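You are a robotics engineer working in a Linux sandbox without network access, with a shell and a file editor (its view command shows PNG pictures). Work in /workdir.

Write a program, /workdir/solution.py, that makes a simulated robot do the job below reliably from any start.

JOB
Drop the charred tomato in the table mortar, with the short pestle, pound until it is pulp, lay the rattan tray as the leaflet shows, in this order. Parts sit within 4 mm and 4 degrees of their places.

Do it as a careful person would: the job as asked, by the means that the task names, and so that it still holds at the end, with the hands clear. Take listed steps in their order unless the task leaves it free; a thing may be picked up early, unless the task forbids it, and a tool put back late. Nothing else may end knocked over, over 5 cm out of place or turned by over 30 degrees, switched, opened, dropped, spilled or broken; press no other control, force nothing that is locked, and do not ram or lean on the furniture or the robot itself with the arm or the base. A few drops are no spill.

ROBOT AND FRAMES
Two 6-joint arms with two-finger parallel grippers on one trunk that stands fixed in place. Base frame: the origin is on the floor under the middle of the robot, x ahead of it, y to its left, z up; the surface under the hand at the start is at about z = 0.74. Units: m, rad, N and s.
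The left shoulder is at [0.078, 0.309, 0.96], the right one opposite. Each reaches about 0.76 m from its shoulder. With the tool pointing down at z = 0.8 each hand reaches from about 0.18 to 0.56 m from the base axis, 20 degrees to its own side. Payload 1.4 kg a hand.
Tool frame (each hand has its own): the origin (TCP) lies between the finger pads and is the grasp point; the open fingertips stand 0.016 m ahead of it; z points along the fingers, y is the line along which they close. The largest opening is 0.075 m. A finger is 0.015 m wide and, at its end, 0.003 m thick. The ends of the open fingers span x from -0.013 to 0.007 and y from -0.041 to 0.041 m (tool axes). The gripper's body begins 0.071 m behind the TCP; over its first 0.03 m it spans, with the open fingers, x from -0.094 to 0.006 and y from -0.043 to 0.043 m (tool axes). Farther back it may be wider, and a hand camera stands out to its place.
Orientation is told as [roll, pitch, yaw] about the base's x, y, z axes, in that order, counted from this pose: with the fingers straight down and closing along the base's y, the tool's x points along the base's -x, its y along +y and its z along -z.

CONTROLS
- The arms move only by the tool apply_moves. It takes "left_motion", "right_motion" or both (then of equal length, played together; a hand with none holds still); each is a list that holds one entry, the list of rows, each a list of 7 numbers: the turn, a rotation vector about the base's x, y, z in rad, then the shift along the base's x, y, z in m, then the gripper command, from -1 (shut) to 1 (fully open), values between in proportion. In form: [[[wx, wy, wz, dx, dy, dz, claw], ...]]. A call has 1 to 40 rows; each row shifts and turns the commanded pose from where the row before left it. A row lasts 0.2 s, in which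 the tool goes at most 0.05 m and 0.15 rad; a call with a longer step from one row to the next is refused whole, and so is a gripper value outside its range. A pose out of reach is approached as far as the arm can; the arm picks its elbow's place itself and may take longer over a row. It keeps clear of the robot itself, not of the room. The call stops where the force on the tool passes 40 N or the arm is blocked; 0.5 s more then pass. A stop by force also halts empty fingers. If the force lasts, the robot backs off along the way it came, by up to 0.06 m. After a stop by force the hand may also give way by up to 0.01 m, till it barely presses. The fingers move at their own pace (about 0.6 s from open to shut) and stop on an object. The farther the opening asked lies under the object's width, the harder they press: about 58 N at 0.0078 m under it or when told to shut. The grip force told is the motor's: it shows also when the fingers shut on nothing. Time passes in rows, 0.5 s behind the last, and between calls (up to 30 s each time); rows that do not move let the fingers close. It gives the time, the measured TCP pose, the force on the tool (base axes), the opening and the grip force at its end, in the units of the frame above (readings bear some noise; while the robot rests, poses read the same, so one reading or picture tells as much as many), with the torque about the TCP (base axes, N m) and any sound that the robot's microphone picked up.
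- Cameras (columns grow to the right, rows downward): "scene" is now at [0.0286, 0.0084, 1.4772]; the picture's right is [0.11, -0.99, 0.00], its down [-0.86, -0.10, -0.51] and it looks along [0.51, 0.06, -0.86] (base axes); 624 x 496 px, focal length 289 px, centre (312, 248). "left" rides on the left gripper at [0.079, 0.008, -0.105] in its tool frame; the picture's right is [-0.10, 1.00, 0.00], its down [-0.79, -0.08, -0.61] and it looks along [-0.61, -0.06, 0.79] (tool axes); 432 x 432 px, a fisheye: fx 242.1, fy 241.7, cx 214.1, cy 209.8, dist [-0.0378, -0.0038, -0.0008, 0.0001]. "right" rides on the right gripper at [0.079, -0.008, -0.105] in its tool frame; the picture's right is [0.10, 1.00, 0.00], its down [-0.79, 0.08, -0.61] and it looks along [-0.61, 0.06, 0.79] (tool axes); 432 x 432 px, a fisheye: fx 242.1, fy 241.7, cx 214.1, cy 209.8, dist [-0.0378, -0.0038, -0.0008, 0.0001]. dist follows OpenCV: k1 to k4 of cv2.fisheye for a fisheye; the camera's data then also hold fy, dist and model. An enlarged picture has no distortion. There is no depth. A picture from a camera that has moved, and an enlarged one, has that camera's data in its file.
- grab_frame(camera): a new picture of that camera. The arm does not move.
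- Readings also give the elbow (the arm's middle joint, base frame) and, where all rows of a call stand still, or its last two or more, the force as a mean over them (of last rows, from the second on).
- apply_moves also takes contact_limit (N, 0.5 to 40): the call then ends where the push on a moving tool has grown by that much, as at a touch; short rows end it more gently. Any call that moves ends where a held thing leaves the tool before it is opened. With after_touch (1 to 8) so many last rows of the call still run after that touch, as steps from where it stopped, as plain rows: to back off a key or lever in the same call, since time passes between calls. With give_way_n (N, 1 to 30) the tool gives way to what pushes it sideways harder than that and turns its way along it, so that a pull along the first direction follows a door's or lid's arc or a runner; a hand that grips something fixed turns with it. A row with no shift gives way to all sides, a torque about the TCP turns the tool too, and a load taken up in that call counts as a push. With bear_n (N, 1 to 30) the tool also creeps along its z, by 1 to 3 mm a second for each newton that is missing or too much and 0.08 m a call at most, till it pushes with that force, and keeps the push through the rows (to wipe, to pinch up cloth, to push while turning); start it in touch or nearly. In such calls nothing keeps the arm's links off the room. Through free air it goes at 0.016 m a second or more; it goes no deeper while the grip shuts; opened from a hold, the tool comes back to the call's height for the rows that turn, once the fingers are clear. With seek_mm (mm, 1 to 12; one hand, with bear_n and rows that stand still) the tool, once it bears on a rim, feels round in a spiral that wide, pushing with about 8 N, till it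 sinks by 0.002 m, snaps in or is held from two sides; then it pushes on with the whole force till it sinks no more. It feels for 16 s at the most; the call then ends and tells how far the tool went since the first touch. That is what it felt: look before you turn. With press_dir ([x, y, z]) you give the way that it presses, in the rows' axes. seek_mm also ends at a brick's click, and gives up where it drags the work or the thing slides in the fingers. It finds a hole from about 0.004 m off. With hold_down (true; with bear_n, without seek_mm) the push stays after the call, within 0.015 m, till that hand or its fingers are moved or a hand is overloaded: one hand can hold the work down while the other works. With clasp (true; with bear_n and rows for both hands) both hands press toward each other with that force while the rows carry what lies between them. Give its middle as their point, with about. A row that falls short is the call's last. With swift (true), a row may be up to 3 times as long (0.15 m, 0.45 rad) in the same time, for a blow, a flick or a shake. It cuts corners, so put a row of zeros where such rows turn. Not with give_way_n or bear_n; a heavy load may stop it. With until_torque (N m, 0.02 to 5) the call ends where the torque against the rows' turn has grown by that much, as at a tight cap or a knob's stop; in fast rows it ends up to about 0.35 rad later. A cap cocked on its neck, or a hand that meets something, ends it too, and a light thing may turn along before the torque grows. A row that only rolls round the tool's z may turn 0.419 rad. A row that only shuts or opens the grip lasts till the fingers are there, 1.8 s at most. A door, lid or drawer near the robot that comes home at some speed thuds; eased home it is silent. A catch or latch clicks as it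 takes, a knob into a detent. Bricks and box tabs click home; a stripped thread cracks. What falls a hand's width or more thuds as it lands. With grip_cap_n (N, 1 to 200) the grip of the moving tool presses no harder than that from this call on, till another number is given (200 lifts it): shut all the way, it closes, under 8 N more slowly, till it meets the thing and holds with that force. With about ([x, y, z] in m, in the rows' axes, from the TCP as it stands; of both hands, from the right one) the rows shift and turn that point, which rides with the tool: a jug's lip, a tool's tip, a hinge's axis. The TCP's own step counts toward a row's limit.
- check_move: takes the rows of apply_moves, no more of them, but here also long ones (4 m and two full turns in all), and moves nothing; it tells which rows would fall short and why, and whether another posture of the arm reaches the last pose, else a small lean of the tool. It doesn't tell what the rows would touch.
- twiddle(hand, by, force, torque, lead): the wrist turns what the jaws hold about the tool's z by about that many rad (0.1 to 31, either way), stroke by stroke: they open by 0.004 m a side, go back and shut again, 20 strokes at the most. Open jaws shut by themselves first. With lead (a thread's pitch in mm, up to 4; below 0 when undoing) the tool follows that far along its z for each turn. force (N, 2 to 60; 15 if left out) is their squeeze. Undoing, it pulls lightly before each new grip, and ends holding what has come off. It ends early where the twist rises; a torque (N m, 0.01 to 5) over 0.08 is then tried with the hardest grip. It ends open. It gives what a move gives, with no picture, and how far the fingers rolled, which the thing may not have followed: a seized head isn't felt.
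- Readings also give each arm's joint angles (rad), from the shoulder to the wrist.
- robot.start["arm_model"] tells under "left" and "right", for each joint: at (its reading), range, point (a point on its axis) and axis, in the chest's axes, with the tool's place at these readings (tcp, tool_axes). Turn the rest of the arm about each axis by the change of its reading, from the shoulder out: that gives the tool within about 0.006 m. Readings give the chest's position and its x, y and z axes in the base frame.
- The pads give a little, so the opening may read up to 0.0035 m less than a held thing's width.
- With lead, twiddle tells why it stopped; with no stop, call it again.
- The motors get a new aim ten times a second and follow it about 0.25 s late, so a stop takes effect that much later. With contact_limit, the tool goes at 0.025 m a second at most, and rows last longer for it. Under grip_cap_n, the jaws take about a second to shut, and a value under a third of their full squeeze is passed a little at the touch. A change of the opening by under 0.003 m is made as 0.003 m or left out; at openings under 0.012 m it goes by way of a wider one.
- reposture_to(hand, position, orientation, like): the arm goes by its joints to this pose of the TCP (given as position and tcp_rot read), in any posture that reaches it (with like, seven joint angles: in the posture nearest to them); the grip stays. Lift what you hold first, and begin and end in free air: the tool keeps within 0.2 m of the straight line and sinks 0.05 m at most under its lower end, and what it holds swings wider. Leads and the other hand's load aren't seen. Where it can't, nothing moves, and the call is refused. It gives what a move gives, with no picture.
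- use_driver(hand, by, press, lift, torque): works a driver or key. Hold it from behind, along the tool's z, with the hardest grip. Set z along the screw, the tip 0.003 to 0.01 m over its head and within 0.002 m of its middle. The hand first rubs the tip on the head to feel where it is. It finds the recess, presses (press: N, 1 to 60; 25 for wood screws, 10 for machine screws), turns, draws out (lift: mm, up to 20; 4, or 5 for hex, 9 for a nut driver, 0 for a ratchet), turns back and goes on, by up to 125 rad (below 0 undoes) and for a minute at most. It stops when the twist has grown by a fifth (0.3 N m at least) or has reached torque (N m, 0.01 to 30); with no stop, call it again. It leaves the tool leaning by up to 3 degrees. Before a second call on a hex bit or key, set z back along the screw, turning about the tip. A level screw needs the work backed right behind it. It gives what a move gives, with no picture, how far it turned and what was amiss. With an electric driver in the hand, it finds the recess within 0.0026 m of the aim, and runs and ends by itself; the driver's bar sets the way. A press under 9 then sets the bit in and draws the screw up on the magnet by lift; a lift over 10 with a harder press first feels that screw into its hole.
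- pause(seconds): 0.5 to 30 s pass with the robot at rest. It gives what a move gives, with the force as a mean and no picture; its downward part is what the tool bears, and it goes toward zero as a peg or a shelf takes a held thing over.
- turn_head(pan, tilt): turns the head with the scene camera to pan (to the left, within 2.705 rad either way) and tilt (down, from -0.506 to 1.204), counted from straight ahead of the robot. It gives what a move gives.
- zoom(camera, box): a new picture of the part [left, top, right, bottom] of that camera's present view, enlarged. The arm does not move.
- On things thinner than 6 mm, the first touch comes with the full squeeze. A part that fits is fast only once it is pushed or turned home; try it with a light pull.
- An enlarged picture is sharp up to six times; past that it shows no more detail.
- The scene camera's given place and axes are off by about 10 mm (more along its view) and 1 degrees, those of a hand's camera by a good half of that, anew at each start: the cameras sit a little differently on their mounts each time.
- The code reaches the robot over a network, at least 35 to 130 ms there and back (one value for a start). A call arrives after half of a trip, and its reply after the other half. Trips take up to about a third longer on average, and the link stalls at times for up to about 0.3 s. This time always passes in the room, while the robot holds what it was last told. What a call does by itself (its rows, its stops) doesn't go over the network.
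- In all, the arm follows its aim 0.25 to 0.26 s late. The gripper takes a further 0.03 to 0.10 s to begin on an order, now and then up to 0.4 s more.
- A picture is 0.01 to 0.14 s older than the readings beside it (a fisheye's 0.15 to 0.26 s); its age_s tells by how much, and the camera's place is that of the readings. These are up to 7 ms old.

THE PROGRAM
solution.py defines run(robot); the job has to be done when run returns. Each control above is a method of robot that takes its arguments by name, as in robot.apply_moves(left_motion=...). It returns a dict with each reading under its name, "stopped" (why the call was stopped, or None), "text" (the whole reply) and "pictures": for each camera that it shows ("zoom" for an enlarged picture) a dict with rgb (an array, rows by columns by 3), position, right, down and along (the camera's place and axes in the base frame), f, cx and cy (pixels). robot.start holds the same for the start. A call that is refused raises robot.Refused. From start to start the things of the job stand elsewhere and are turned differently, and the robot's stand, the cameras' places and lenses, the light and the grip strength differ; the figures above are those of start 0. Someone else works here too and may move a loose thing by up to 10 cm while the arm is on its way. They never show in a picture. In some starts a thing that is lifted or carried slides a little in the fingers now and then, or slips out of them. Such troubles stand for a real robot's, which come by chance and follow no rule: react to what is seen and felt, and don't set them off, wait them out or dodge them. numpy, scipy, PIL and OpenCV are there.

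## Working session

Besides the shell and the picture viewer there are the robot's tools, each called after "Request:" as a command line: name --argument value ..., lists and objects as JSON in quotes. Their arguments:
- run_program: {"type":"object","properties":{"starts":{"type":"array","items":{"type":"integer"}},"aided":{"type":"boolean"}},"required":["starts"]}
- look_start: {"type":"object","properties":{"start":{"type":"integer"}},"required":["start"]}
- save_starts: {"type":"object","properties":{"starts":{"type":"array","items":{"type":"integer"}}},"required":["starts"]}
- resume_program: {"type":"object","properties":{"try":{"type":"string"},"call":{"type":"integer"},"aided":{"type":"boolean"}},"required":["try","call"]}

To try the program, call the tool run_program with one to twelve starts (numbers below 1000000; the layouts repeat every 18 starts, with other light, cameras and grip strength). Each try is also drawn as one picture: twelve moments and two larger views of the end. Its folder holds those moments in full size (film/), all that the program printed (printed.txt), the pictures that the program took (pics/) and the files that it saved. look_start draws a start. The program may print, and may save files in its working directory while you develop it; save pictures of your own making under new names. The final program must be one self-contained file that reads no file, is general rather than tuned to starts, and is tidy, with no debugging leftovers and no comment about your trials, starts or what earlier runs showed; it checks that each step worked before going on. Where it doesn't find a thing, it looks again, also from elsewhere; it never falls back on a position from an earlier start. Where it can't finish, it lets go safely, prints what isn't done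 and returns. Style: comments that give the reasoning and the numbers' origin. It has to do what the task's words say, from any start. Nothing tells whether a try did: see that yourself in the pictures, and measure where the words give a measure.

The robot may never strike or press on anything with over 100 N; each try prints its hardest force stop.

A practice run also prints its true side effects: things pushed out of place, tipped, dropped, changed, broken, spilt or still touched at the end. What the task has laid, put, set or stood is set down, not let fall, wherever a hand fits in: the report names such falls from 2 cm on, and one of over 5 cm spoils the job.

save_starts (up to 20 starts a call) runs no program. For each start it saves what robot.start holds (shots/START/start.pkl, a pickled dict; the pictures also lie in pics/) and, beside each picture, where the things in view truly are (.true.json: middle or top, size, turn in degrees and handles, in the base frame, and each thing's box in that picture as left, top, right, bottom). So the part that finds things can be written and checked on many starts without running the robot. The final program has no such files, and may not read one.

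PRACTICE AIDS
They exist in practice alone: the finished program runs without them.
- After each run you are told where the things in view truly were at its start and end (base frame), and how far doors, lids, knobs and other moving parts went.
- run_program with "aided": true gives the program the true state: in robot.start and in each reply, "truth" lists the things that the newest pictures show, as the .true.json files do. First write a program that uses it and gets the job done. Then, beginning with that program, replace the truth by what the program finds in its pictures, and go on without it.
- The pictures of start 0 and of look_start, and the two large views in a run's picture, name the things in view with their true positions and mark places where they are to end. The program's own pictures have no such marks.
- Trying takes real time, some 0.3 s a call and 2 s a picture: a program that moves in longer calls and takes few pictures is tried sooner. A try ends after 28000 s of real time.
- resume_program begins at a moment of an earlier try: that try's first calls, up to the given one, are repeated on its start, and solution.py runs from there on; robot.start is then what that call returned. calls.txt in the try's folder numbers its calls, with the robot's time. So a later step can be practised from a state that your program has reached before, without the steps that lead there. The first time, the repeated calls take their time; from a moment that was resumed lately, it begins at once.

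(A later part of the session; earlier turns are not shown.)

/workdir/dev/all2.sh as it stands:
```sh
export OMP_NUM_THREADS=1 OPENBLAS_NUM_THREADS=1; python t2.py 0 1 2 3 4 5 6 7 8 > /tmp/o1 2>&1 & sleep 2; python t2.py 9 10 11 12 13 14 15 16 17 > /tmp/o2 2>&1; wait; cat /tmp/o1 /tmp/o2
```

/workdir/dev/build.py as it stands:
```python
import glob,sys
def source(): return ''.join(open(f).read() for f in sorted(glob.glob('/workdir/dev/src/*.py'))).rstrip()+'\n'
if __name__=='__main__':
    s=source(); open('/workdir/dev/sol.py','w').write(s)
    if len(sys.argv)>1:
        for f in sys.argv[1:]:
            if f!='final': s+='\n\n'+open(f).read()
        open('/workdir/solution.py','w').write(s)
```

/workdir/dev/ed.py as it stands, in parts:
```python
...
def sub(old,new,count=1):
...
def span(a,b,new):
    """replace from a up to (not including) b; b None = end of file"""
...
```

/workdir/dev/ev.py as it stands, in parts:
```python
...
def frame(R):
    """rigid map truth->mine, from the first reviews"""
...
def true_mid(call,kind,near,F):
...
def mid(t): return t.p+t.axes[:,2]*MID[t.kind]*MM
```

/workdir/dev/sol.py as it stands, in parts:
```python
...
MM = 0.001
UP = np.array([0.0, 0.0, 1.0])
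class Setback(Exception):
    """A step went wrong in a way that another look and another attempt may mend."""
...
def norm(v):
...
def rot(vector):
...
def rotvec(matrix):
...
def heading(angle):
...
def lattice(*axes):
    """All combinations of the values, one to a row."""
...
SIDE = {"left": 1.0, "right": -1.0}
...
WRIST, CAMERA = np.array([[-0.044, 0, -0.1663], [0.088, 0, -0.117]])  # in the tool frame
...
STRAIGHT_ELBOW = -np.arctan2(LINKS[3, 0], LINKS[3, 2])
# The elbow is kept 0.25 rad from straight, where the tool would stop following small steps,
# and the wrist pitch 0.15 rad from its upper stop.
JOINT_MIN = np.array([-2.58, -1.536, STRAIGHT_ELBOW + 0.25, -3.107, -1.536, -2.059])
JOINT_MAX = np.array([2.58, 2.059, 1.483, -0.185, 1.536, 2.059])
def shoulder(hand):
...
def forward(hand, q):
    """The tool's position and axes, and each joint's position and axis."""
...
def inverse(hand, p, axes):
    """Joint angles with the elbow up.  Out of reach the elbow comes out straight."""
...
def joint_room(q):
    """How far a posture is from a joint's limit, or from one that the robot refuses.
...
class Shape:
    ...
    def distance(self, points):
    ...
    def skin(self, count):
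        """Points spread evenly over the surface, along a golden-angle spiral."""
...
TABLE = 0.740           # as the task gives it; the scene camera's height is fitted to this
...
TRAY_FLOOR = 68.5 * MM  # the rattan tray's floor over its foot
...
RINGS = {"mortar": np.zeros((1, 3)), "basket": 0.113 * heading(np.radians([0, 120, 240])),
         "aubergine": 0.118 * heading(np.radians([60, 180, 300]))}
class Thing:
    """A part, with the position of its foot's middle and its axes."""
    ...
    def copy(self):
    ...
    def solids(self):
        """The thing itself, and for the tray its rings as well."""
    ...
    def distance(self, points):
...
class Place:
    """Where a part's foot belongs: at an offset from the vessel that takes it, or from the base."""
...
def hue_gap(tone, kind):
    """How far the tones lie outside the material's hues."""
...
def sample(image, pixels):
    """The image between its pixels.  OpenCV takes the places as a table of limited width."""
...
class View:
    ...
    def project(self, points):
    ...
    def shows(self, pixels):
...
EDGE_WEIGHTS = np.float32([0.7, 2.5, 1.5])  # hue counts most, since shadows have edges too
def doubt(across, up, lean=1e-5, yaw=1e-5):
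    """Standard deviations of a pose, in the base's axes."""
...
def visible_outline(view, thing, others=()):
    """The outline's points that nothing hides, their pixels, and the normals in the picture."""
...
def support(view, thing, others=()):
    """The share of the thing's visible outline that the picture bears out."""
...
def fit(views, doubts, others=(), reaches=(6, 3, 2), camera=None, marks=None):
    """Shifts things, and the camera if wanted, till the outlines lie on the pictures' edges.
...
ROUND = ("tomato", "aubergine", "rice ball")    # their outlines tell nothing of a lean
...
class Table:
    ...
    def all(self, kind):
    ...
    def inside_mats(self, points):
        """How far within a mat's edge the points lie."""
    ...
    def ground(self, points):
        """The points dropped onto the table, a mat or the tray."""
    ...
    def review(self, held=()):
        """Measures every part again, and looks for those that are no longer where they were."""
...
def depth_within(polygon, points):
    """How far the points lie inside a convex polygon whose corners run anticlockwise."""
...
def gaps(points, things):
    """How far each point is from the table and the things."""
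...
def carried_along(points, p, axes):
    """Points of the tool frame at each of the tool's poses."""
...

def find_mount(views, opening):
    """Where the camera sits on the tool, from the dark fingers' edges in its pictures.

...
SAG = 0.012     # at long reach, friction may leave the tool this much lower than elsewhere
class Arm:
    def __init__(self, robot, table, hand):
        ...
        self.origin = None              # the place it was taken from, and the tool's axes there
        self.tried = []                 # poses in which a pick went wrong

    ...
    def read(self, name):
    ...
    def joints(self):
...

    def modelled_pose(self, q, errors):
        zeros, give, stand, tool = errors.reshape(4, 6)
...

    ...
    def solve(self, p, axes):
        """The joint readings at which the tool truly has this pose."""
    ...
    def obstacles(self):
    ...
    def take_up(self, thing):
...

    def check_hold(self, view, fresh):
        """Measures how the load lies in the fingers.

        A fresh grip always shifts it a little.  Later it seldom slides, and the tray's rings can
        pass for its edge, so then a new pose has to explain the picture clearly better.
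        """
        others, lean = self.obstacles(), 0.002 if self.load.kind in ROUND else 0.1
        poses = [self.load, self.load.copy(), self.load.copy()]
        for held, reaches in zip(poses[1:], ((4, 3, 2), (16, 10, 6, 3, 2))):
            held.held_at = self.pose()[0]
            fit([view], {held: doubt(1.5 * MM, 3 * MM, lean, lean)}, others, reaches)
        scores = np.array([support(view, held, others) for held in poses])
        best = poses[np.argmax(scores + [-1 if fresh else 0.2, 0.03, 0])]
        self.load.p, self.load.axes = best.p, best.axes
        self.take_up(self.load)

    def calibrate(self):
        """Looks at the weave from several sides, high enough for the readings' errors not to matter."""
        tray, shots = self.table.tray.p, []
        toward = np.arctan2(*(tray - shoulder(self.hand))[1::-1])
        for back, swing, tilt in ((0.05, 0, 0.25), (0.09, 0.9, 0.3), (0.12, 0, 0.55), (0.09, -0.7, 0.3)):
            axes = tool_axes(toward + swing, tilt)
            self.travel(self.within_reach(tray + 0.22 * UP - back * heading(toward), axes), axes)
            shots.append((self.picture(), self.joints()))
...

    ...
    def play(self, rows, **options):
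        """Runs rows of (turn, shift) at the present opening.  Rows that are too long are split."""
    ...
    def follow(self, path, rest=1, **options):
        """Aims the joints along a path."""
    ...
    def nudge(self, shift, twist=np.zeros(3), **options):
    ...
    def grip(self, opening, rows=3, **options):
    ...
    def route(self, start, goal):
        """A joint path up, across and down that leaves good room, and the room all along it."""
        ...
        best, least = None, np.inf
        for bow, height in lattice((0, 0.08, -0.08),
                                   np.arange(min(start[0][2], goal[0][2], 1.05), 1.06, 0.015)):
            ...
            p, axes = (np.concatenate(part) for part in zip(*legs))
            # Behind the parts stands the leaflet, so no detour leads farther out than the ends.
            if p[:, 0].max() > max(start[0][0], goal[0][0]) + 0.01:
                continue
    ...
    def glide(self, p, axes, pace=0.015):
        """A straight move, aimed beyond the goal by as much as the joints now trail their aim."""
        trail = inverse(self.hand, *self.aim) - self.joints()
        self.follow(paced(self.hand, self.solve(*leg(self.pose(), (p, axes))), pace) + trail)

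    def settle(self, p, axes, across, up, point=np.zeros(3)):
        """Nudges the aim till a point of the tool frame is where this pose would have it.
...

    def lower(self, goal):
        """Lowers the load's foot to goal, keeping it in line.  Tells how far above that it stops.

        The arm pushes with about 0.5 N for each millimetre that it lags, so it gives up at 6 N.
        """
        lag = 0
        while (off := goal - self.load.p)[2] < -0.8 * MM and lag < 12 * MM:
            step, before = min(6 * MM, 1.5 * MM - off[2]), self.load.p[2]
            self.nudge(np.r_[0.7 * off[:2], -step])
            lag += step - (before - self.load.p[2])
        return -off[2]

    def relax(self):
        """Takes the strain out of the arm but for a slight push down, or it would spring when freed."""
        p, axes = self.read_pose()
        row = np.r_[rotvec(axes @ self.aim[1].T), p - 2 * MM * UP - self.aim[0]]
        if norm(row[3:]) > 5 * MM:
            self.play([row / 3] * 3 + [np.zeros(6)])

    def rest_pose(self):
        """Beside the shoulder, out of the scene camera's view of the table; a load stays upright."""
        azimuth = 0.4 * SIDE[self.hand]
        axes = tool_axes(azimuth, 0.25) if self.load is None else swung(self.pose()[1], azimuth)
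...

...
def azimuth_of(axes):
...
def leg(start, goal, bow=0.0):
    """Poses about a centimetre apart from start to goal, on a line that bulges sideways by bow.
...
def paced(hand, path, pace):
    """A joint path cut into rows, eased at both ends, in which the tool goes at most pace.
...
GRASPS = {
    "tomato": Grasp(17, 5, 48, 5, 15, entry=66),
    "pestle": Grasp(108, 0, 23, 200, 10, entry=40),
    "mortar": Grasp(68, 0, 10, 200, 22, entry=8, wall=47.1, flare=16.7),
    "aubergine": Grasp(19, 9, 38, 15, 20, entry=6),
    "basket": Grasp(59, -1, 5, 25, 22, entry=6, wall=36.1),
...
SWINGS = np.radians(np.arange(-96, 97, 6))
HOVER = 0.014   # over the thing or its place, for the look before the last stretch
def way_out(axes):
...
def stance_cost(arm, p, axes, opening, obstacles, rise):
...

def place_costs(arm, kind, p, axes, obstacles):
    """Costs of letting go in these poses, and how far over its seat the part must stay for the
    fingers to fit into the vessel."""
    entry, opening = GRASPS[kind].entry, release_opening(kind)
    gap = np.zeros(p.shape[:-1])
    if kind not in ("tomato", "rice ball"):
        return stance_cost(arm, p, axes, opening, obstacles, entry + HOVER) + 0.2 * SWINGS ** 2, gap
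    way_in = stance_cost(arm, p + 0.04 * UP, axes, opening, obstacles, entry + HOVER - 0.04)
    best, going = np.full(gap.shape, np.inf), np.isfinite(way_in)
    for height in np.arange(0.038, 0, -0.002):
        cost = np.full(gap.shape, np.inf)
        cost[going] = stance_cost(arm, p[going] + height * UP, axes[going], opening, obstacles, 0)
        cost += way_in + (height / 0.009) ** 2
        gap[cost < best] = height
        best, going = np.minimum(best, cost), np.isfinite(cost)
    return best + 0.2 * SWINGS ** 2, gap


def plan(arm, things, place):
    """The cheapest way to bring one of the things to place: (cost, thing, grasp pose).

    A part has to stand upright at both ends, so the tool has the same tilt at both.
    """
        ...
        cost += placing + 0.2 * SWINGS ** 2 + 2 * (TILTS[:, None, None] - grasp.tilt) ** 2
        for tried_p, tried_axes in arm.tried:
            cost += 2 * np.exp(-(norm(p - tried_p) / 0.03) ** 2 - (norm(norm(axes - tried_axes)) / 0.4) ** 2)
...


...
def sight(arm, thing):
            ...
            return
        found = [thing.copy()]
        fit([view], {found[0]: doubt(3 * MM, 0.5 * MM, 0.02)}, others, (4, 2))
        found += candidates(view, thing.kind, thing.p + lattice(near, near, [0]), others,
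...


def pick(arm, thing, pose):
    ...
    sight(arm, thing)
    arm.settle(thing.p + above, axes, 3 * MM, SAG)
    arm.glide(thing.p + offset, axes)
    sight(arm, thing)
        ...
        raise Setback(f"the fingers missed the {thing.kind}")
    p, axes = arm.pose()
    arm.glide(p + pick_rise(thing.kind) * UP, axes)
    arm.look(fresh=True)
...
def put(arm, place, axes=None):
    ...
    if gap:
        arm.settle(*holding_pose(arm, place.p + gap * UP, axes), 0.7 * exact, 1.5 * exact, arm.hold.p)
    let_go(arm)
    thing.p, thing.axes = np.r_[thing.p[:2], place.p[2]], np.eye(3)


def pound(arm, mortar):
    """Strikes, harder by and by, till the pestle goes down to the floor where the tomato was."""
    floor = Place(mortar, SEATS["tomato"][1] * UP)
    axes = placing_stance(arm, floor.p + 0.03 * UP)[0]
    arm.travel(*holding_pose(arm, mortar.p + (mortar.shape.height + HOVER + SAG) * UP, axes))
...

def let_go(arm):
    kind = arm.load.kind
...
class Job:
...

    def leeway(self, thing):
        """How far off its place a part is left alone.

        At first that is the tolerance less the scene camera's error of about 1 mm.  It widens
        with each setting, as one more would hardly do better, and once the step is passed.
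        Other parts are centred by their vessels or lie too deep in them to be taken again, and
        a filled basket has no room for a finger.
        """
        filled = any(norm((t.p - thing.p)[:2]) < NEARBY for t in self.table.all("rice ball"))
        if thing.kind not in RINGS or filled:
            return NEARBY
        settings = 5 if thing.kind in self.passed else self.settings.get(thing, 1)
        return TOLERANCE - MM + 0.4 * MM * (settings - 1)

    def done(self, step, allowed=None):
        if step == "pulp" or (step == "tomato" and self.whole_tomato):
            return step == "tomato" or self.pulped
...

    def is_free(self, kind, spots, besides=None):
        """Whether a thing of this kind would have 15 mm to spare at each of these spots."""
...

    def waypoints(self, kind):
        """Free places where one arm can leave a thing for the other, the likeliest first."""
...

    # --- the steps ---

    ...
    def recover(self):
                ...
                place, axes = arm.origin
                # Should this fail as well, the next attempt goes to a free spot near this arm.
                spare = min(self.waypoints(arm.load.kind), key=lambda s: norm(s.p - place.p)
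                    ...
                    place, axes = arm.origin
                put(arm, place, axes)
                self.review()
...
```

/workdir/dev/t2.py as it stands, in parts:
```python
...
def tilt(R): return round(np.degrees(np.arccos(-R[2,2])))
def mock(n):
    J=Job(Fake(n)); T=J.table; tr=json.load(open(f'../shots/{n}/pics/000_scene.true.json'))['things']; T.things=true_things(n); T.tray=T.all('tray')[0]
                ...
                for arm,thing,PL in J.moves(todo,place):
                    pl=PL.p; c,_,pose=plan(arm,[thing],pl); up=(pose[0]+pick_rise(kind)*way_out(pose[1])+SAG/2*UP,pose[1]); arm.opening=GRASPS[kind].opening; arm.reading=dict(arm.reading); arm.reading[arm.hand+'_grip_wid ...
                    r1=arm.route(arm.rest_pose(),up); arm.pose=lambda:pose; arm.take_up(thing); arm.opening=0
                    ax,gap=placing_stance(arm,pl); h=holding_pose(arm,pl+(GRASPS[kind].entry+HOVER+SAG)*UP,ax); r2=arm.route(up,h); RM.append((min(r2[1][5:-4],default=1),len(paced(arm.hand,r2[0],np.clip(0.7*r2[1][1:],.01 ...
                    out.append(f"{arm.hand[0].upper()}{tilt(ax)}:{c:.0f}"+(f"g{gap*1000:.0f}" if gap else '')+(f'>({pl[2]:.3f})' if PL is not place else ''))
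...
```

View /tmp/a.png

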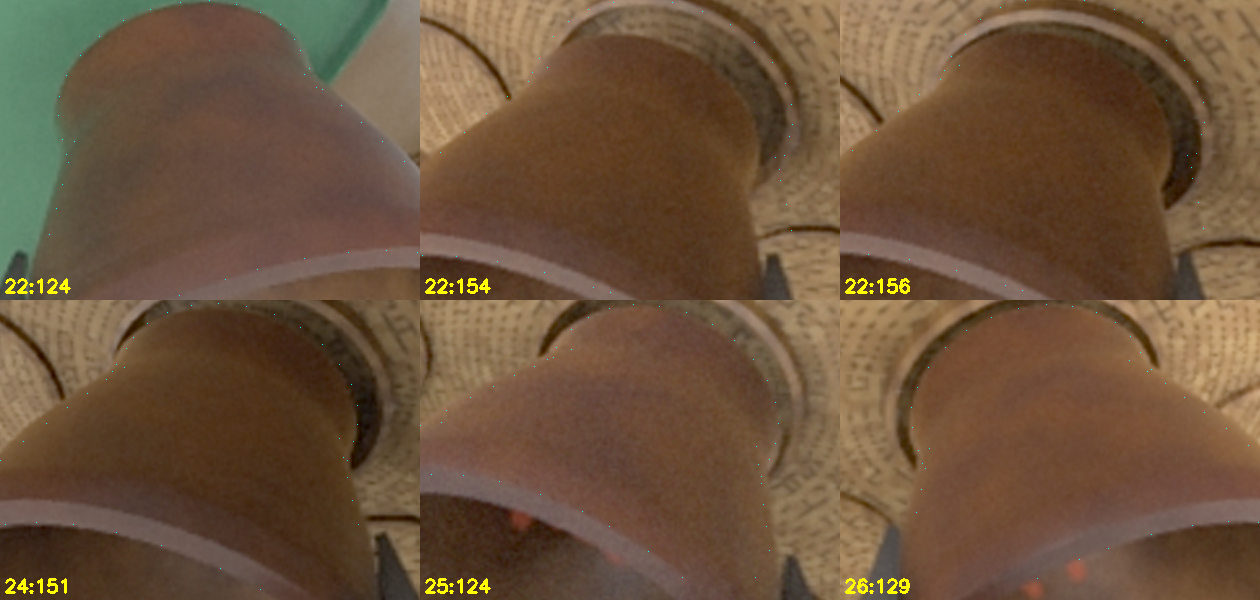

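```bash
cd /workdir/dev; cat > h3.py <<'EOF'
from ev import *
np.set_printoptions(precision=1)
kind=sys.argv[1]; MODE={'m':0}
def find_edges(view, kind, pixels, normals, reach):
    steps = np.arange(-reach - 2, reach + 2.01, 0.5)
    sideways = np.arange(-2, 3)[:, None, None] * normals[:, ::-1] * [-1, 1]
    places = (pixels + sideways)[:, :, None] + normals[:, None] * steps[:, None]
    tone, rgb = sample(view.tones, places).mean(0), sample(view.rgb, places).mean(0)
    steps = steps[4:-4]
    inside, outside = (tone[:, :-8] + tone[:, 2:-6]) / 2, (tone[:, 8:] + tone[:, 6:-2]) / 2
    strength = norm((inside - outside) * EDGE_WEIGHTS)
    strength /= 1 + (hue_gap(tone[:, :-8], kind) / 0.2) ** 2
    if MODE['m']&1: strength*=view.shows(places[2,:,4:-4])
    if MODE['m']&2: strength*=np.where((tone[:,:-8]-tone[:,8:])[...,1]>0,1,0.25)
    best = (strength * np.exp(-0.5 * (steps / reach) ** 2)).argmax(1)
    weight = norm(rgb[:, 2:-6] - rgb[:, 6:-2]) ** 3 * (abs(steps - steps[best, None]) < 1.6)
    offsets = (weight * steps).sum(1) / (weight.sum(1) + 1e-9)
    return offsets, strength[np.arange(len(best)), best] > 0.1
sol.find_edges=find_edges
def mask_rings(v,tray):
    c=heading(np.linspace(0,2*np.pi,60))
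    for ring in tray.solids()[1:]:
        for r,z in ring.shape.profile[1:5]: cv2.polylines(v.open,[np.round(v.project(ring.p+r*c+z*UP)).astype(np.int32)],True,0,5)
E=[]
for d in sorted(sum([glob.glob(f'/workdir/runs/{a}*') for a in sys.argv[2:]],[])):
  R=records(d); F=frame(R); calls={r['n']:r for r in R if r['kind']=='call'}; k=0
  for r in R:
    if r['kind']=='look':
      if not(r['arm']['hold'] and r['arm']['hold'][0]==kind): k=0; continue
      k+=1
      if k>3: continue
      a,v=look_view(d,R,r); p,ax=r['pose']; h0=Thing(*r['before']['arm']['hold']); others=a.obstacles(); tr,tilt=true_mid(calls[r['n']],kind,mid(a.load),F)
      base=Thing(kind,p+ax@h0.p,ax@h0.axes); op=v.open.copy(); line=f"{d[23:]} {r['n']} {k}"; e=[k]
      for m in (0,1,2,3):
        MODE['m']=m; v.open=op.copy(); res=[]
        if m&1: mask_rings(v,a.table.tray)
        for w in [(0,0,0),(.1,0,0),(-.1,0,0),(0,.1,0),(0,-.1,0)]:
          w=ax@w; t=Thing(kind,p+rot(w)@(base.p-p),rot(w)@base.axes); t.held_at=p
          fit([v],{t:doubt(1.5*MM,3*MM,.1,.1)},others,(10,6,3,2)); res.append((support(v,t,others),norm(mid(t)-tr)*1e3))
        line+=' | %.2f %.2f/%.1f'%(support(v,base,others),*max(res)); e.append(max(res)[1])
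      E.append(e)
      if max(e[1:])>4: print(line)
E=np.array(E)
for k in (1,2,3): print(k,np.median(E[E[:,0]==k,1:],0),np.nanmean(E[E[:,0]==k,1:],0),np.nanmax(E[E[:,0]==k,1:],0))
EOF
OMP_NUM_THREADS=1 python h3.py mortar 012
```

```text
20 129 1 | 0.18 0.70/1.3 | 0.17 0.62/4.1 | 0.13 0.59/2.1 | 0.13 0.58/3.2
22 154 1 | 0.20 0.65/11.3 | 0.18 0.81/1.4 | 0.20 0.59/9.0 | 0.13 0.64/3.1
22 156 2 | 0.60 0.73/13.0 | 0.74 0.87/15.7 | 0.60 0.64/17.1 | 0.71 0.68/14.2
22 158 3 | 0.56 0.61/5.6 | 0.68 0.65/9.6 | 0.50 0.51/7.8 | 0.59 0.58/13.8
22 324 3 | 0.40 0.72/4.2 | 0.44 0.82/2.9 | 0.40 0.65/4.8 | 0.42 0.69/4.6
24 123 2 | 0.63 0.70/4.7 | 0.66 0.70/2.5 | 0.54 0.60/5.3 | 0.53 0.65/4.0
24 125 3 | 0.47 0.71/2.7 | 0.60 0.75/2.1 | 0.43 0.62/2.8 | 0.53 0.63/4.4
24 147 1 | 0.20 0.61/4.1 | 0.15 0.80/0.9 | 0.17 0.62/5.0 | 0.15 0.64/3.4
24 149 2 | 0.61 0.72/2.9 | 0.65 0.83/3.7 | 0.56 0.63/3.5 | 0.58 0.71/4.2
25 122 2 | 0.53 0.64/2.6 | 0.44 0.66/5.7 | 0.50 0.63/2.6 | 0.38 0.66/3.0
25 124 3 | 0.54 0.66/6.9 | 0.57 0.67/2.4 | 0.57 0.55/2.4 | 0.57 0.66/2.8
26 127 2 | 0.73 0.70/1.5 | 0.77 0.71/5.3 | 0.65 0.62/3.0 | 0.64 0.62/6.0
26 129 3 | 0.65 0.72/5.6 | 0.69 0.75/4.6 | 0.66 0.62/4.8 | 0.65 0.69/4.4
29 128 1 | 0.07 0.65/1.8 | 0.07 0.65/1.8 | 0.07 0.54/4.3 | 0.07 0.54/4.7
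31 125 3 | 0.48 0.76/2.7 | 0.50 0.82/3.1 | 0.48 0.54/3.3 | 0.49 0.62/5.1
1 [1.5 1.5 2.8 2.4] [2.6 1.7 3.6 2.6] [11.3  4.1  9.   4.7]
2 [1.6 2.3 2.5 3.1] [3.2 4.  4.  4.5] [13.  15.7 17.1 14.2]
3 [3.4 2.4 3.1 4.1] [4.  3.1 3.7 4.8] [ 6.9  9.6  7.8 13.8]
```

```bash
cd /workdir/dev; cp -r src src_v3; cat > /tmp/e.py <<'EOF'
import sys; sys.path.insert(0,'/workdir/dev')
from ed import *
# elbow
sub('''# The elbow is kept 0.25 rad from straight, where the tool would stop following small steps,
# and the wrist pitch 0.15 rad from its upper stop.
JOINT_MIN = np.array([-2.58, -1.536, STRAIGHT_ELBOW + 0.25,''','''# The elbow is kept 0.37 rad from straight, where the tool stops following its readings, and
# the wrist pitch 0.15 rad from its upper stop.
JOINT_MIN = np.array([-2.58, -1.536, STRAIGHT_ELBOW + 0.37,''')
# edges only where the picture is open
sub('''    strength = norm((inside - outside) * EDGE_WEIGHTS)
''','''    strength = norm((inside - outside) * EDGE_WEIGHTS) * view.shows(places[2, :, 4:-4])
''')
span('''    def check_hold(self, view, fresh):''','''    def calibrate(self):''','''    def check_hold(self, view, fresh):
        """Measures how the load lies in the fingers.

        A fresh grip always shifts it a little, and may tip it.  Later it seldom slides, so then
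        a new pose has to explain the picture clearly better than the old one.
        """
        mask_rings(view, self.table.tray)
        others, lean = self.obstacles(), 0.002 if self.load.kind in ROUND else 0.1
        (p, axes), poses = self.pose(), [self.load]
        guesses = [(np.zeros(3), (4, 3, 2)), (np.zeros(3), (16, 10, 6, 3, 2))]
        if fresh and self.load.kind not in ROUND:
            guesses += [(side * lean * axis, (10, 6, 3, 2)) for axis in axes.T[:2] for side in (1, -1)]
        for tip, reaches in guesses:
            held = Thing(self.load.kind, p + rot(tip) @ (self.load.p - p), rot(tip) @ self.load.axes)
            held.held_at = p
            fit([view], {held: doubt(1.5 * MM, 3 * MM, lean, lean)}, others, reaches)
            poses.append(held)
        scores = np.array([support(view, held, others) for held in poses])
        scores[:2] += -1 if fresh else 0.2, 0.04
        self.load.p, self.load.axes = poses[scores.argmax()].p, poses[scores.argmax()].axes
        self.take_up(self.load)

''')
sub('''def find_mount(views, opening):''','''def mask_rings(view, tray):
    """Strikes the tray's rings from a view: they can pass for the edge of a part held over them."""
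    circle = heading(np.linspace(0, 2 * np.pi, 60))
    for ring in tray.solids()[1:]:
        for radius, height in ring.shape.profile[1:-1]:
            pixels = view.project(ring.p + radius * circle + height * UP)
            cv2.polylines(view.open, [np.round(pixels).astype(np.int32)], True, 0, 5)


def find_mount(views, opening):''')
span('''    def lower(self, goal):''','''    def rest_pose(self):''','''    def lower(self, goal):
        """Lowers the load's foot to goal, keeping it in line.  Tells how far above that it stops.

        The arm pushes with about 0.5 N for each millimetre that it lags, so it gives up at 6 N.
        """
        if self.load.kind != "mortar":
            self.free_trail = self.trail()
        lag = 0
        while (off := goal - self.load.p)[2] < -0.8 * MM and lag < 12 * MM:
            step, before = min(6 * MM, 1.5 * MM - off[2]), self.load.p[2]
            self.nudge(np.r_[0.7 * off[:2], -step])
            lag += step - (before - self.load.p[2])
        return -off[2]

    def relax(self):
        """Takes the strain out of the arm but for a slight push down, or it would spring when freed."""
        p, axes = forward(self.hand, self.joints() + self.free_trail)[:2]
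        row = np.r_[rotvec(axes @ self.aim[1].T), p - 2 * MM * UP - self.aim[0]]
        if norm(row[3:]) > 5 * MM:
            self.play([row / 3] * 3 + [np.zeros(6)])

''')
sub('''        trail = inverse(self.hand, *self.aim) - self.joints()
        self.follow(paced(self.hand, self.solve(*leg(self.pose(), (p, axes))), pace) + trail)
''','''        self.follow(paced(self.hand, self.solve(*leg(self.pose(), (p, axes))), pace) + self.trail())
''')
sub('''    def modelled_pose(self, q, errors):''','''    def trail(self):
        return inverse(self.hand, *self.aim) - self.joints()

    def modelled_pose(self, q, errors):''')
sub('''        self.tried = []  ''','''        self.free_trail = np.zeros(6)   # of the joints, when they last bore no weight to speak of
        self.tried = []  ''')
sub('''    arm.take_up(thing)
    arm.grip(0, rows=8''','''    arm.free_trail = arm.trail()
    arm.take_up(thing)
    arm.grip(0, rows=8''')
# placing
span('''def place_costs(''','''def plan(''','''def place_costs(arm, kind, p, axes, obstacles):
    """Costs of letting go in these poses, and how far over its seat the part must stay.

    Only a round part is ever let go above its seat, and only where the fingers fit no deeper.
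    """
    rise, opening = GRASPS[kind].entry + HOVER, release_opening(kind)
    gap = np.zeros(p.shape[:-1])
    if kind not in ROUND:
        return stance_cost(arm, p, axes, opening, obstacles, rise) + 0.2 * SWINGS ** 2, gap
    highest = 0.006 if kind == "aubergine" else 0.034
    way_in = stance_cost(arm, p + highest * UP, axes, opening, obstacles, rise - highest)
    best, going = np.full(gap.shape, np.inf), np.isfinite(way_in)
    for height in np.arange(0, highest + MM, 2 * MM)[::-1]:
        cost = np.full(gap.shape, np.inf)
        cost[going] = stance_cost(arm, p[going] + height * UP, axes[going], opening, obstacles, 0)
        cost += way_in + height / (3 * MM)
        gap[cost < best] = height
        best, going = np.minimum(best, cost), np.isfinite(cost)
    return best + 0.2 * SWINGS ** 2, gap


''')
sub('''        for tried_p, tried_axes in arm.tried:''','''        sight_line = carried_along(np.outer([0.3, 0.5, 0.7], CAMERA), p, axes)
        cost += gaps(sight_line, [t for t in arm.table.things if t is not thing]).min(-1) < 5 * MM
        for tried_p, tried_axes in arm.tried:''')
sub('''        found = [thing.copy()]
''','''        if mostly_hidden(view, thing, others):
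            return
        found = [thing.copy()]
''')
sub('''def find_edges(''','''def mostly_hidden(view, thing, others):
    return len(visible_outline(view, thing, others)[0]) < 0.3 * len(visible_outline(view, thing)[0])


def find_edges(''')
span('''    if gap:
        arm.settle(''','''def pound(''','''    if gap:
        arm.settle(*holding_pose(arm, place.p + gap * UP, axes), 0.7 * exact, 1.5 * exact, arm.hold.p)
    else:
        arm.relax()
    let_go(arm, cramped=thing.kind == "rice ball" and place.vessel is not None)
    thing.p, thing.axes = np.r_[thing.p[:2], place.p[2]], np.eye(3)


''')
span('''def let_go(arm):''','''    p, axes = arm.pose()
    above =''','''def let_go(arm, cramped=False):
    kind = arm.load.kind
    arm.load = arm.hold = None
    eased = arm.read("grip_width") + 4 * MM
    arm.grip(eased if cramped else max(release_opening(kind), eased + 2 * MM), rows=4)
    # Opened in a basket the fingers would wedge there and lift it, so they close again a little.
    # If they then still find the ball, they had no room to open, and try a little higher.
    for _ in range(4 if cramped else 0):
        arm.grip(0.045, rows=5)
        if arm.read("grip_width") < 0.048:
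            break
        arm.nudge(4 * MM * UP)
        arm.grip(release_opening(kind), rows=4)
''')
# job
span('''    def leeway(self, thing):''','''    def done(self''','''    def leeway(self, thing):
        """How far off its place a part is left alone.

        Their rings leave mortar and baskets 3 mm of play, so these only have to stand in them.
        An aubergine has more play: it gets the tolerance less the scene camera's error of 1 mm.
        That widens with each setting, as one more would hardly do better, and once the step is
        passed.  Other parts are centred by their vessels or lie too deep in them to be taken
        again, and a filled basket has no room for a finger.
        """
        filled = any(norm((t.p - thing.p)[:2]) < NEARBY for t in self.table.all("rice ball"))
        if thing.kind not in RINGS or filled:
            return NEARBY
        settings = 5 if thing.kind in self.passed else self.settings.get(thing, 1)
        return TOLERANCE + (-1 if thing.kind == "aubergine" else 0.5) * MM + 0.4 * MM * (settings - 1)

''')
span('''    def waypoints(self, kind):''','''    # --- the steps ---''','''    def spare_places(self, thing, awkwardness):
        """A few free places for the thing off the tray, the least awkward first."""
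        table, radius = self.table, min(thing.shape.radius, 0.04)   # the mortar's foot is no wider
        spots = table.ground(table.tray.p + lattice(np.arange(-0.3, 0.1, 0.01),
                                                    np.arange(-0.5, 0.5, 0.01), [0]))
        # Between the mats there is sure to be table, but a mat's rim is no place to stand.
        between = cv2.convexHull(np.vstack(table.mats).astype(np.float32))[:, 0]
        spots = spots[(depth_within(between, spots) > radius) & self.is_free(thing, spots)
                      & (abs(table.inside_mats(spots)) > radius + 0.012)
                      & (spots[:, 2] < TABLE + TRAY_FLOOR / 2) & (norm(spots - thing.p) > 0.02)]
        chosen = []
        for spot in sorted(spots, key=awkwardness):
            if len(chosen) < 7 and all(norm(spot - other) > 0.05 for other in chosen):
                chosen.append(spot)
        return [Place(None, spot) for spot in chosen]

    def spare_rings(self, thing):
        rings = self.table.places(thing.kind) if thing.kind in RINGS else []
        return [ring for ring in rings if self.is_free(thing, ring.p)]

    def direct(self, things, place):
        """The cheaper arm's way to bring one of the things to place: its cost and its moves."""
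        plans = [(*plan(arm, things, place.p)[:2], arm) for arm in self.arms]
        cost, thing, arm = min(plans, key=lambda option: option[0])
        return cost, [(arm, thing, place)] if thing else []

    def roundabout(self, first, stop, things, place):
        """The same with one of the first things brought to a stop beforehand."""
        cost, moves = self.direct(first, stop)
        if moves:
            moved = moves[0][1]
            origin, moved.p = moved.p, stop.p
            more, rest = self.direct([moved] if moved in things else things, place)
            moved.p = origin
            cost, moves = cost + more + 2, moves + rest
        return cost, moves

    def moves(self, things, place):
        """The moves that bring one of the things to place.

        Where no arm does that well, the thing is set down on the way for the other arm.  Where
        it is hemmed in, a neighbour is set aside; not the pestle, which cannot stand by itself.
        """
        def out_of_reach(spot):
            return max(norm(spot - shoulder(hand)) for hand in SIDE)

        def clearance(spot):
            return min(norm(spot - t.p) for t in things)

        # A comfortable move costs under 3, and a tight vessel adds up to 11 to that.
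        options, fair = [self.direct(things, place)], 3 + 11 * (things[0].kind in ("tomato", "rice ball"))
        if options[0][0] > fair:
            stops = self.spare_rings(things[0]) + self.spare_places(things[0], out_of_reach)
            options += [self.roundabout(things, stop, things, place) for stop in stops]
        neighbours = [t for t in self.table.things
                      if t.kind in GRASPS and t.kind != "pestle" and t not in things]
        for other in sorted(neighbours, key=lambda t: clearance(t.p) - t.shape.radius)[:3]:
            if not any(np.isfinite(cost) for cost, _ in options):
                stops = self.spare_places(other, lambda spot: -clearance(spot))
                options += [self.roundabout([other], stop, things, place) for stop in stops]
        cost, moves = min(options, key=lambda option: option[0])
        if not np.isfinite(cost):
            raise Setback(f"no arm can bring the {things[0].kind} to its place")
        return moves

    def carry(self, things, place):
        for arm, thing, stop in self.moves(things, place):
            pose = plan(arm, [thing], stop.p)[2]
            if pose is None or thing in self.table.lost:
                raise Setback(f"the {thing.kind} cannot be taken over")
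            pick(arm, thing, pose)
            put(arm, stop)
            self.settings[thing] = self.settings.get(thing, 0) + (stop is place)
            self.review()

''')
span('''    def is_free(self, kind''','''    def spare_places''','''    def is_free(self, thing, spots):
        """Whether the thing would have 15 mm to spare at each of these spots."""
        return np.all([(norm((spots - t.p)[..., :2]) > t.shape.radius + thing.shape.radius + 0.015)
                       | (t is self.table.tray) * (spots[..., 2] > TABLE + TRAY_FLOOR / 2)
                       for t in self.table.things if t is not thing], axis=0)

''')
span('''                # Should this fail as well, the next''','''                put(arm, place, axes)''','''                # Should this fail as well, the next attempt goes to a free place near by.
                for spare in self.spare_places(arm.load, lambda spot: abs(norm(spot - place.p) - 0.04))[:1]:
                    arm.origin = spare, None
                if place.vessel is None and not self.is_free(arm.load, place.p):
                    place, axes = arm.origin
''')
EOF
python /tmp/e.py && sed -i 's/^def mock(n):/def mock(n):/' t2.py && time bash all2.sh
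```

```text
0 [0.54 0.04] | R18:6g12 | R31:0 | R27:0>(0.745) L27:0 R30:0 R27:0 | L45:2 L27:0 L27:0 | R15:0>(0.745) L54:14g30 R39:12g30 R18:10g22 | L54:1 L15:0 L30:0 52 13 bas 29
1 [0.48 0.04] | R18:6g12 | R29:0 | R21:0>(0.740) L21:0 R21:0 R21:0 | L36:0 L27:0 L27:0 | R48:12g30 R33:11g24 R15:10g22 | L39:0 L15:0 L24:0 42 14 bas 33
2 [0.52 0.04] | R18:6g12 | R31:0 | R30:0 R21:0>(0.740) L21:0 R21:0 | L42:1 L27:0 L27:0 | R12:0>(0.740) FAIL s no clear way R15:10g22 R36:12g24 | L45:0 L30:0 L15:0 49 20 bas 30
3 [0.41 0.09] | R18:6g12 | R29:0 | R21:0>(0.745) L21:0 R21:0 R21:0 | L27:0 L27:0 L27:0 | R39:12g30 R33:11g24 R15:10g22 | L24:0 L15:0 L21:0 35 21 bas 29
4 [0.47 0.05] | R18:6g12 | R29:0 | R18:0>(0.745) L21:0 R21:0 R21:0 | L33:0 L27:0 L27:0 | R48:12g30 R33:11g24 R15:10g22 | L36:0 L15:0 L21:0 27 20 bas 31
5 [0.48 0.05] | R18:6g12 | R29:0 | R21:0>(0.808) L21:0 R21:0 R21:0 | L33:0 L27:0 L27:0 | R48:12g30 R33:11g24 R15:10g22 | L39:0 L15:0 L24:0 29 20 bas 28
6 [0.52 0.09] | R18:6g12 | L31:0 | R27:0>(0.740) L21:0 R33:0 R27:0 | L39:1 L27:0 L27:0 | R15:0>(0.740) L42:12g28 R48:12g30 R18:10g22 | L45:0 L15:0 L33:0 41 15 bas 30
7 [0.48 0.  ] | R18:6g12 | R27:0 | R21:0>(0.740) L21:0 R21:0 R21:0 | L39:1 L27:0 L24:0 | R42:12g28 R24:11g22 R15:10g22 | L42:0 L15:0 L27:0 34 15 bas 35
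8 [0.44 0.05] | R18:6g12 | R29:0 | R21:0>(0.745) L21:0 R21:0 R21:0 | L27:0 L27:0 L24:0 | R39:12g30 R30:11g24 R15:10g22 | L33:0 L15:0 L18:0 30 16 bas 30
9 [0.49 0.04] | R18:6g12 | R29:0 | R24:0 R18:0>(0.740) L21:0 R21:0 | L36:0 L27:0 L27:0 | R48:13g30 R15:10g22 R33:11g24 | L42:0 L24:0 L24:0 41 19 bas 30
10 [0.51 0.05] | R18:6g12 | R31:0 | R30:0 R27:0>(0.745) L24:0 R30:0 | L39:1 L27:0 L30:0 | R15:0>(0.745) L48:13g30 R15:10g22 R36:12g24 | L45:0 L27:0 L33:0 50 15 bas 28
11 [ 0.53 -0.1 ] | R18:6g12 | R27:0 | R42:1 R27:0 R30:0 | R39:1 L27:0 L45:1 | R42:12g28 R21:10g22 R18:10g22 | L15:0>(0.740) R45:0 L24:0 L51:1 31 6 bas 31
12 [0.53 0.05] | R18:6g12 | R31:0 | R27:0>(0.745) L24:0 R33:0 R27:0 | L45:2 L27:0 L27:0 | R15:0>(0.745) L48:13g30 R42:12g28 R18:10g22 | L48:1 L15:0 L30:0 38 11 bas 31
13 [0.5 0.1] | R18:6g12 | R31:0 | R30:0 R27:0>(0.740) L21:0 R30:0 | L33:0 L27:0 L27:0 | R21:0>(0.745) L33:12g24 R18:10g22 R42:12g28 | L39:0 L21:0 L30:0 37 15 bas 26
14 [0.53 0.09] | R18:6g12 | L34:0 | R27:0>(0.740) L24:0 R33:0 R27:0 | L45:1 L27:0 L27:0 | R15:0>(0.740) L48:13g30 R48:12g30 R18:10g22 | L48:1 L15:0 L33:0 27 16 bas 31
15 [0.48 0.1 ] | R18:6g12 | L29:0 | R21:0>(0.745) L21:0 R27:0 R21:0 | L30:0 L27:0 L27:0 | L48:12g30 R42:12g28 R15:10g22 | L33:0 L15:0 L24:0 20 16 bas 31
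16 [0.48 0.  ] | R18:6g12 | R27:0 | R21:0>(0.740) L18:0 R21:0 R21:0 | L39:1 L27:0 L27:0 | R42:12g28 R24:11g22 R15:10g22 | L42:0 L15:0 L27:0 27 20 bas 40
17 [0.43 0.05] | R18:6g12 | R27:0 | R21:0>(0.808) L21:0 R21:0 R21:0 | L27:0 L27:0 L24:0 | R36:12g24 R27:11g24 R15:10g22 | L30:0 L15:0 L18:0 33 20 bas 29
real	5m43.161s
user	10m13.049s
sys	0m7.647s
```

```bash
cd /workdir/dev; cat > /tmp/d.py <<'EOF'
import sys; sys.path.insert(0,'/workdir/dev')
from t2 import *
J=mock(2); T=J.table
for kind in ('tomato','mortar','aubergine','basket'):
    for t,pl in zip(T.all(kind),T.places(kind)): t.p=pl.p
kind='rice ball'; mv=J.moves(T.all(kind),T.places(kind)[0]); print([(a.hand,t.p,s.p) for a,t,s in mv])
mv[0][1].p=mv[0][2].p; arm,thing,PL=mv[1]; pl=PL.p
c,_,pose=plan(arm,[thing],pl); up=(pose[0]+pick_rise(kind)*way_out(pose[1])+SAG/2*UP,pose[1]); print(c,tilt(pose[1]),np.degrees(azimuth_of(pose[1])),np.degrees(arm.solve(*up)),joint_room(arm.solve(*up)))
for h in np.arange(0,0.25,0.03): q=arm.solve(up[0]+h*UP,up[1]); print(h,np.degrees(q),joint_room(q))
arm.opening=GRASPS[kind].opening
try: arm.route(arm.rest_pose(),up); print('r1 ok')
except Setback as e: print(e)
EOF
python /tmp/d.py
```

```text
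[('right', array([ 0.41, -0.37,  0.74]), array([ 0.31, -0.1 ,  0.74])), ('left', array([ 0.41, -0.37,  0.74]), array([0.63, 0.05, 0.82]))]
12.285655061725697 45 -64.15094868094467 [ -56.64   26.8    30.82 -103.08   -5.31   -5.33] 0.30438103439454384
0.0 [ -56.64   26.8    30.82 -103.08   -5.31   -5.33] 0.30438103439454384
0.03 [-56.64  22.33  28.82 -96.64  -5.31  -5.33] 0.30396361075701095
0.06 [-56.64  18.52  26.05 -90.06  -5.31  -5.33] 0.30346039962528604
0.09 [-56.64  15.41  22.53 -83.44  -5.31  -5.33] 0.3028691607259912
0.12 [-56.64  13.01  18.27 -76.79  -5.31  -5.33] 0.37734665323443517
0.15 [-56.64  11.35  13.26 -70.12  -5.31  -5.33] 0.5276334009026509
0.18 [-56.64  10.43   7.48 -63.42  -5.31  -5.33] 0.6777934379308028
0.21 [-56.64  10.28   0.85 -56.63  -5.31  -5.33] 0.8034610401980891
0.24 [-56.64  10.93  -6.78 -49.65  -5.31  -5.33] 0.6816355009542532
the left arm has no clear way
```

```bash
cd /workdir/dev; cat > /tmp/e.py <<'EOF'
import sys; sys.path.insert(0,'/workdir/dev')
from ed import *
sub('''            # Behind the parts stands the leaflet, so no detour leads farther out than the ends.
            if p[:, 0].max() > max(start[0][0], goal[0][0]) + 0.01:''','''            # Behind the tray stands the leaflet, so no detour leads out that way.
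            if p[:, 0].max() > max(start[0][0], goal[0][0], self.table.tray.p[0]) + 0.01:''')
sub("lattice((0, 0.08, -0.08),","lattice((0, 0.08, -0.08, 0.16, -0.16),")
EOF
python /tmp/e.py; python /tmp/d.py | tail -1
cat > t10.py <<'EOF'
"""random displacement of the thing to be picked"""
from t2 import *
rng=np.random.default_rng(int(sys.argv[1]))
KS=('tomato','mortar','aubergine','basket','rice ball','lid')
for trial in range(int(sys.argv[2])):
    n=rng.integers(18); kind=rng.choice(KS,p=[.4,.1,.15,.1,.15,.1]); J=mock(n); T=J.table
    for k in KS[:KS.index(kind)]:
        for t,pl in zip(T.all(k),T.places(k)): t.p=pl.p
        if k=='tomato': T.things=[t for t in T.things if t.kind!='tomato']
    todo=T.all(kind); t=todo[rng.integers(len(todo))]; p0=t.p
    for _ in range(200):
        p=p0+rng.uniform(.03,.1)*heading(rng.uniform(0,7))
        if T.inside_mats(p)>t.shape.radius and min(o.distance(p+t.shape.skin(200)).min() for o in T.things if o is not t)>0.003: break
    else: continue
    t.p=p; t0=time.time(); out=[]
    for place in T.places(kind):
      try:
        for arm,thing,PL in J.moves(todo,place):
            k=thing.kind; pl=PL.p; c,_,pose=plan(arm,[thing],pl); up=(pose[0]+pick_rise(k)*way_out(pose[1])+SAG/2*UP,pose[1]); arm.opening=GRASPS[k].opening; arm.reading=dict(arm.reading); arm.reading[arm.hand+'_grip_width']=GRASPS[k].width
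            r1=arm.route(arm.rest_pose(),up); arm.pose=lambda:pose; arm.take_up(thing); arm.opening=0
            ax,gap=placing_stance(arm,pl); h=holding_pose(arm,pl+(GRASPS[k].entry+HOVER+SAG)*UP,ax); r2=arm.route(up,h); arm.load=None; thing.p=pl
            out.append(f"{k[:3]} {arm.hand[0].upper()}{tilt(ax)}:{c:.0f}"+('>' if PL is not place else ''))
        todo.remove(thing)
      except Setback as e: out.append('FAIL '+str(e)); break
    print(n,kind,(p-p0)[:2]*1e3,*out,round(time.time()-t0),flush=True)
EOF
python build.py wrap.py; (OMP_NUM_THREADS=1 nohup python t10.py 1 120 > /tmp/o3 2>&1 &)
```

```text
r1 ok
```

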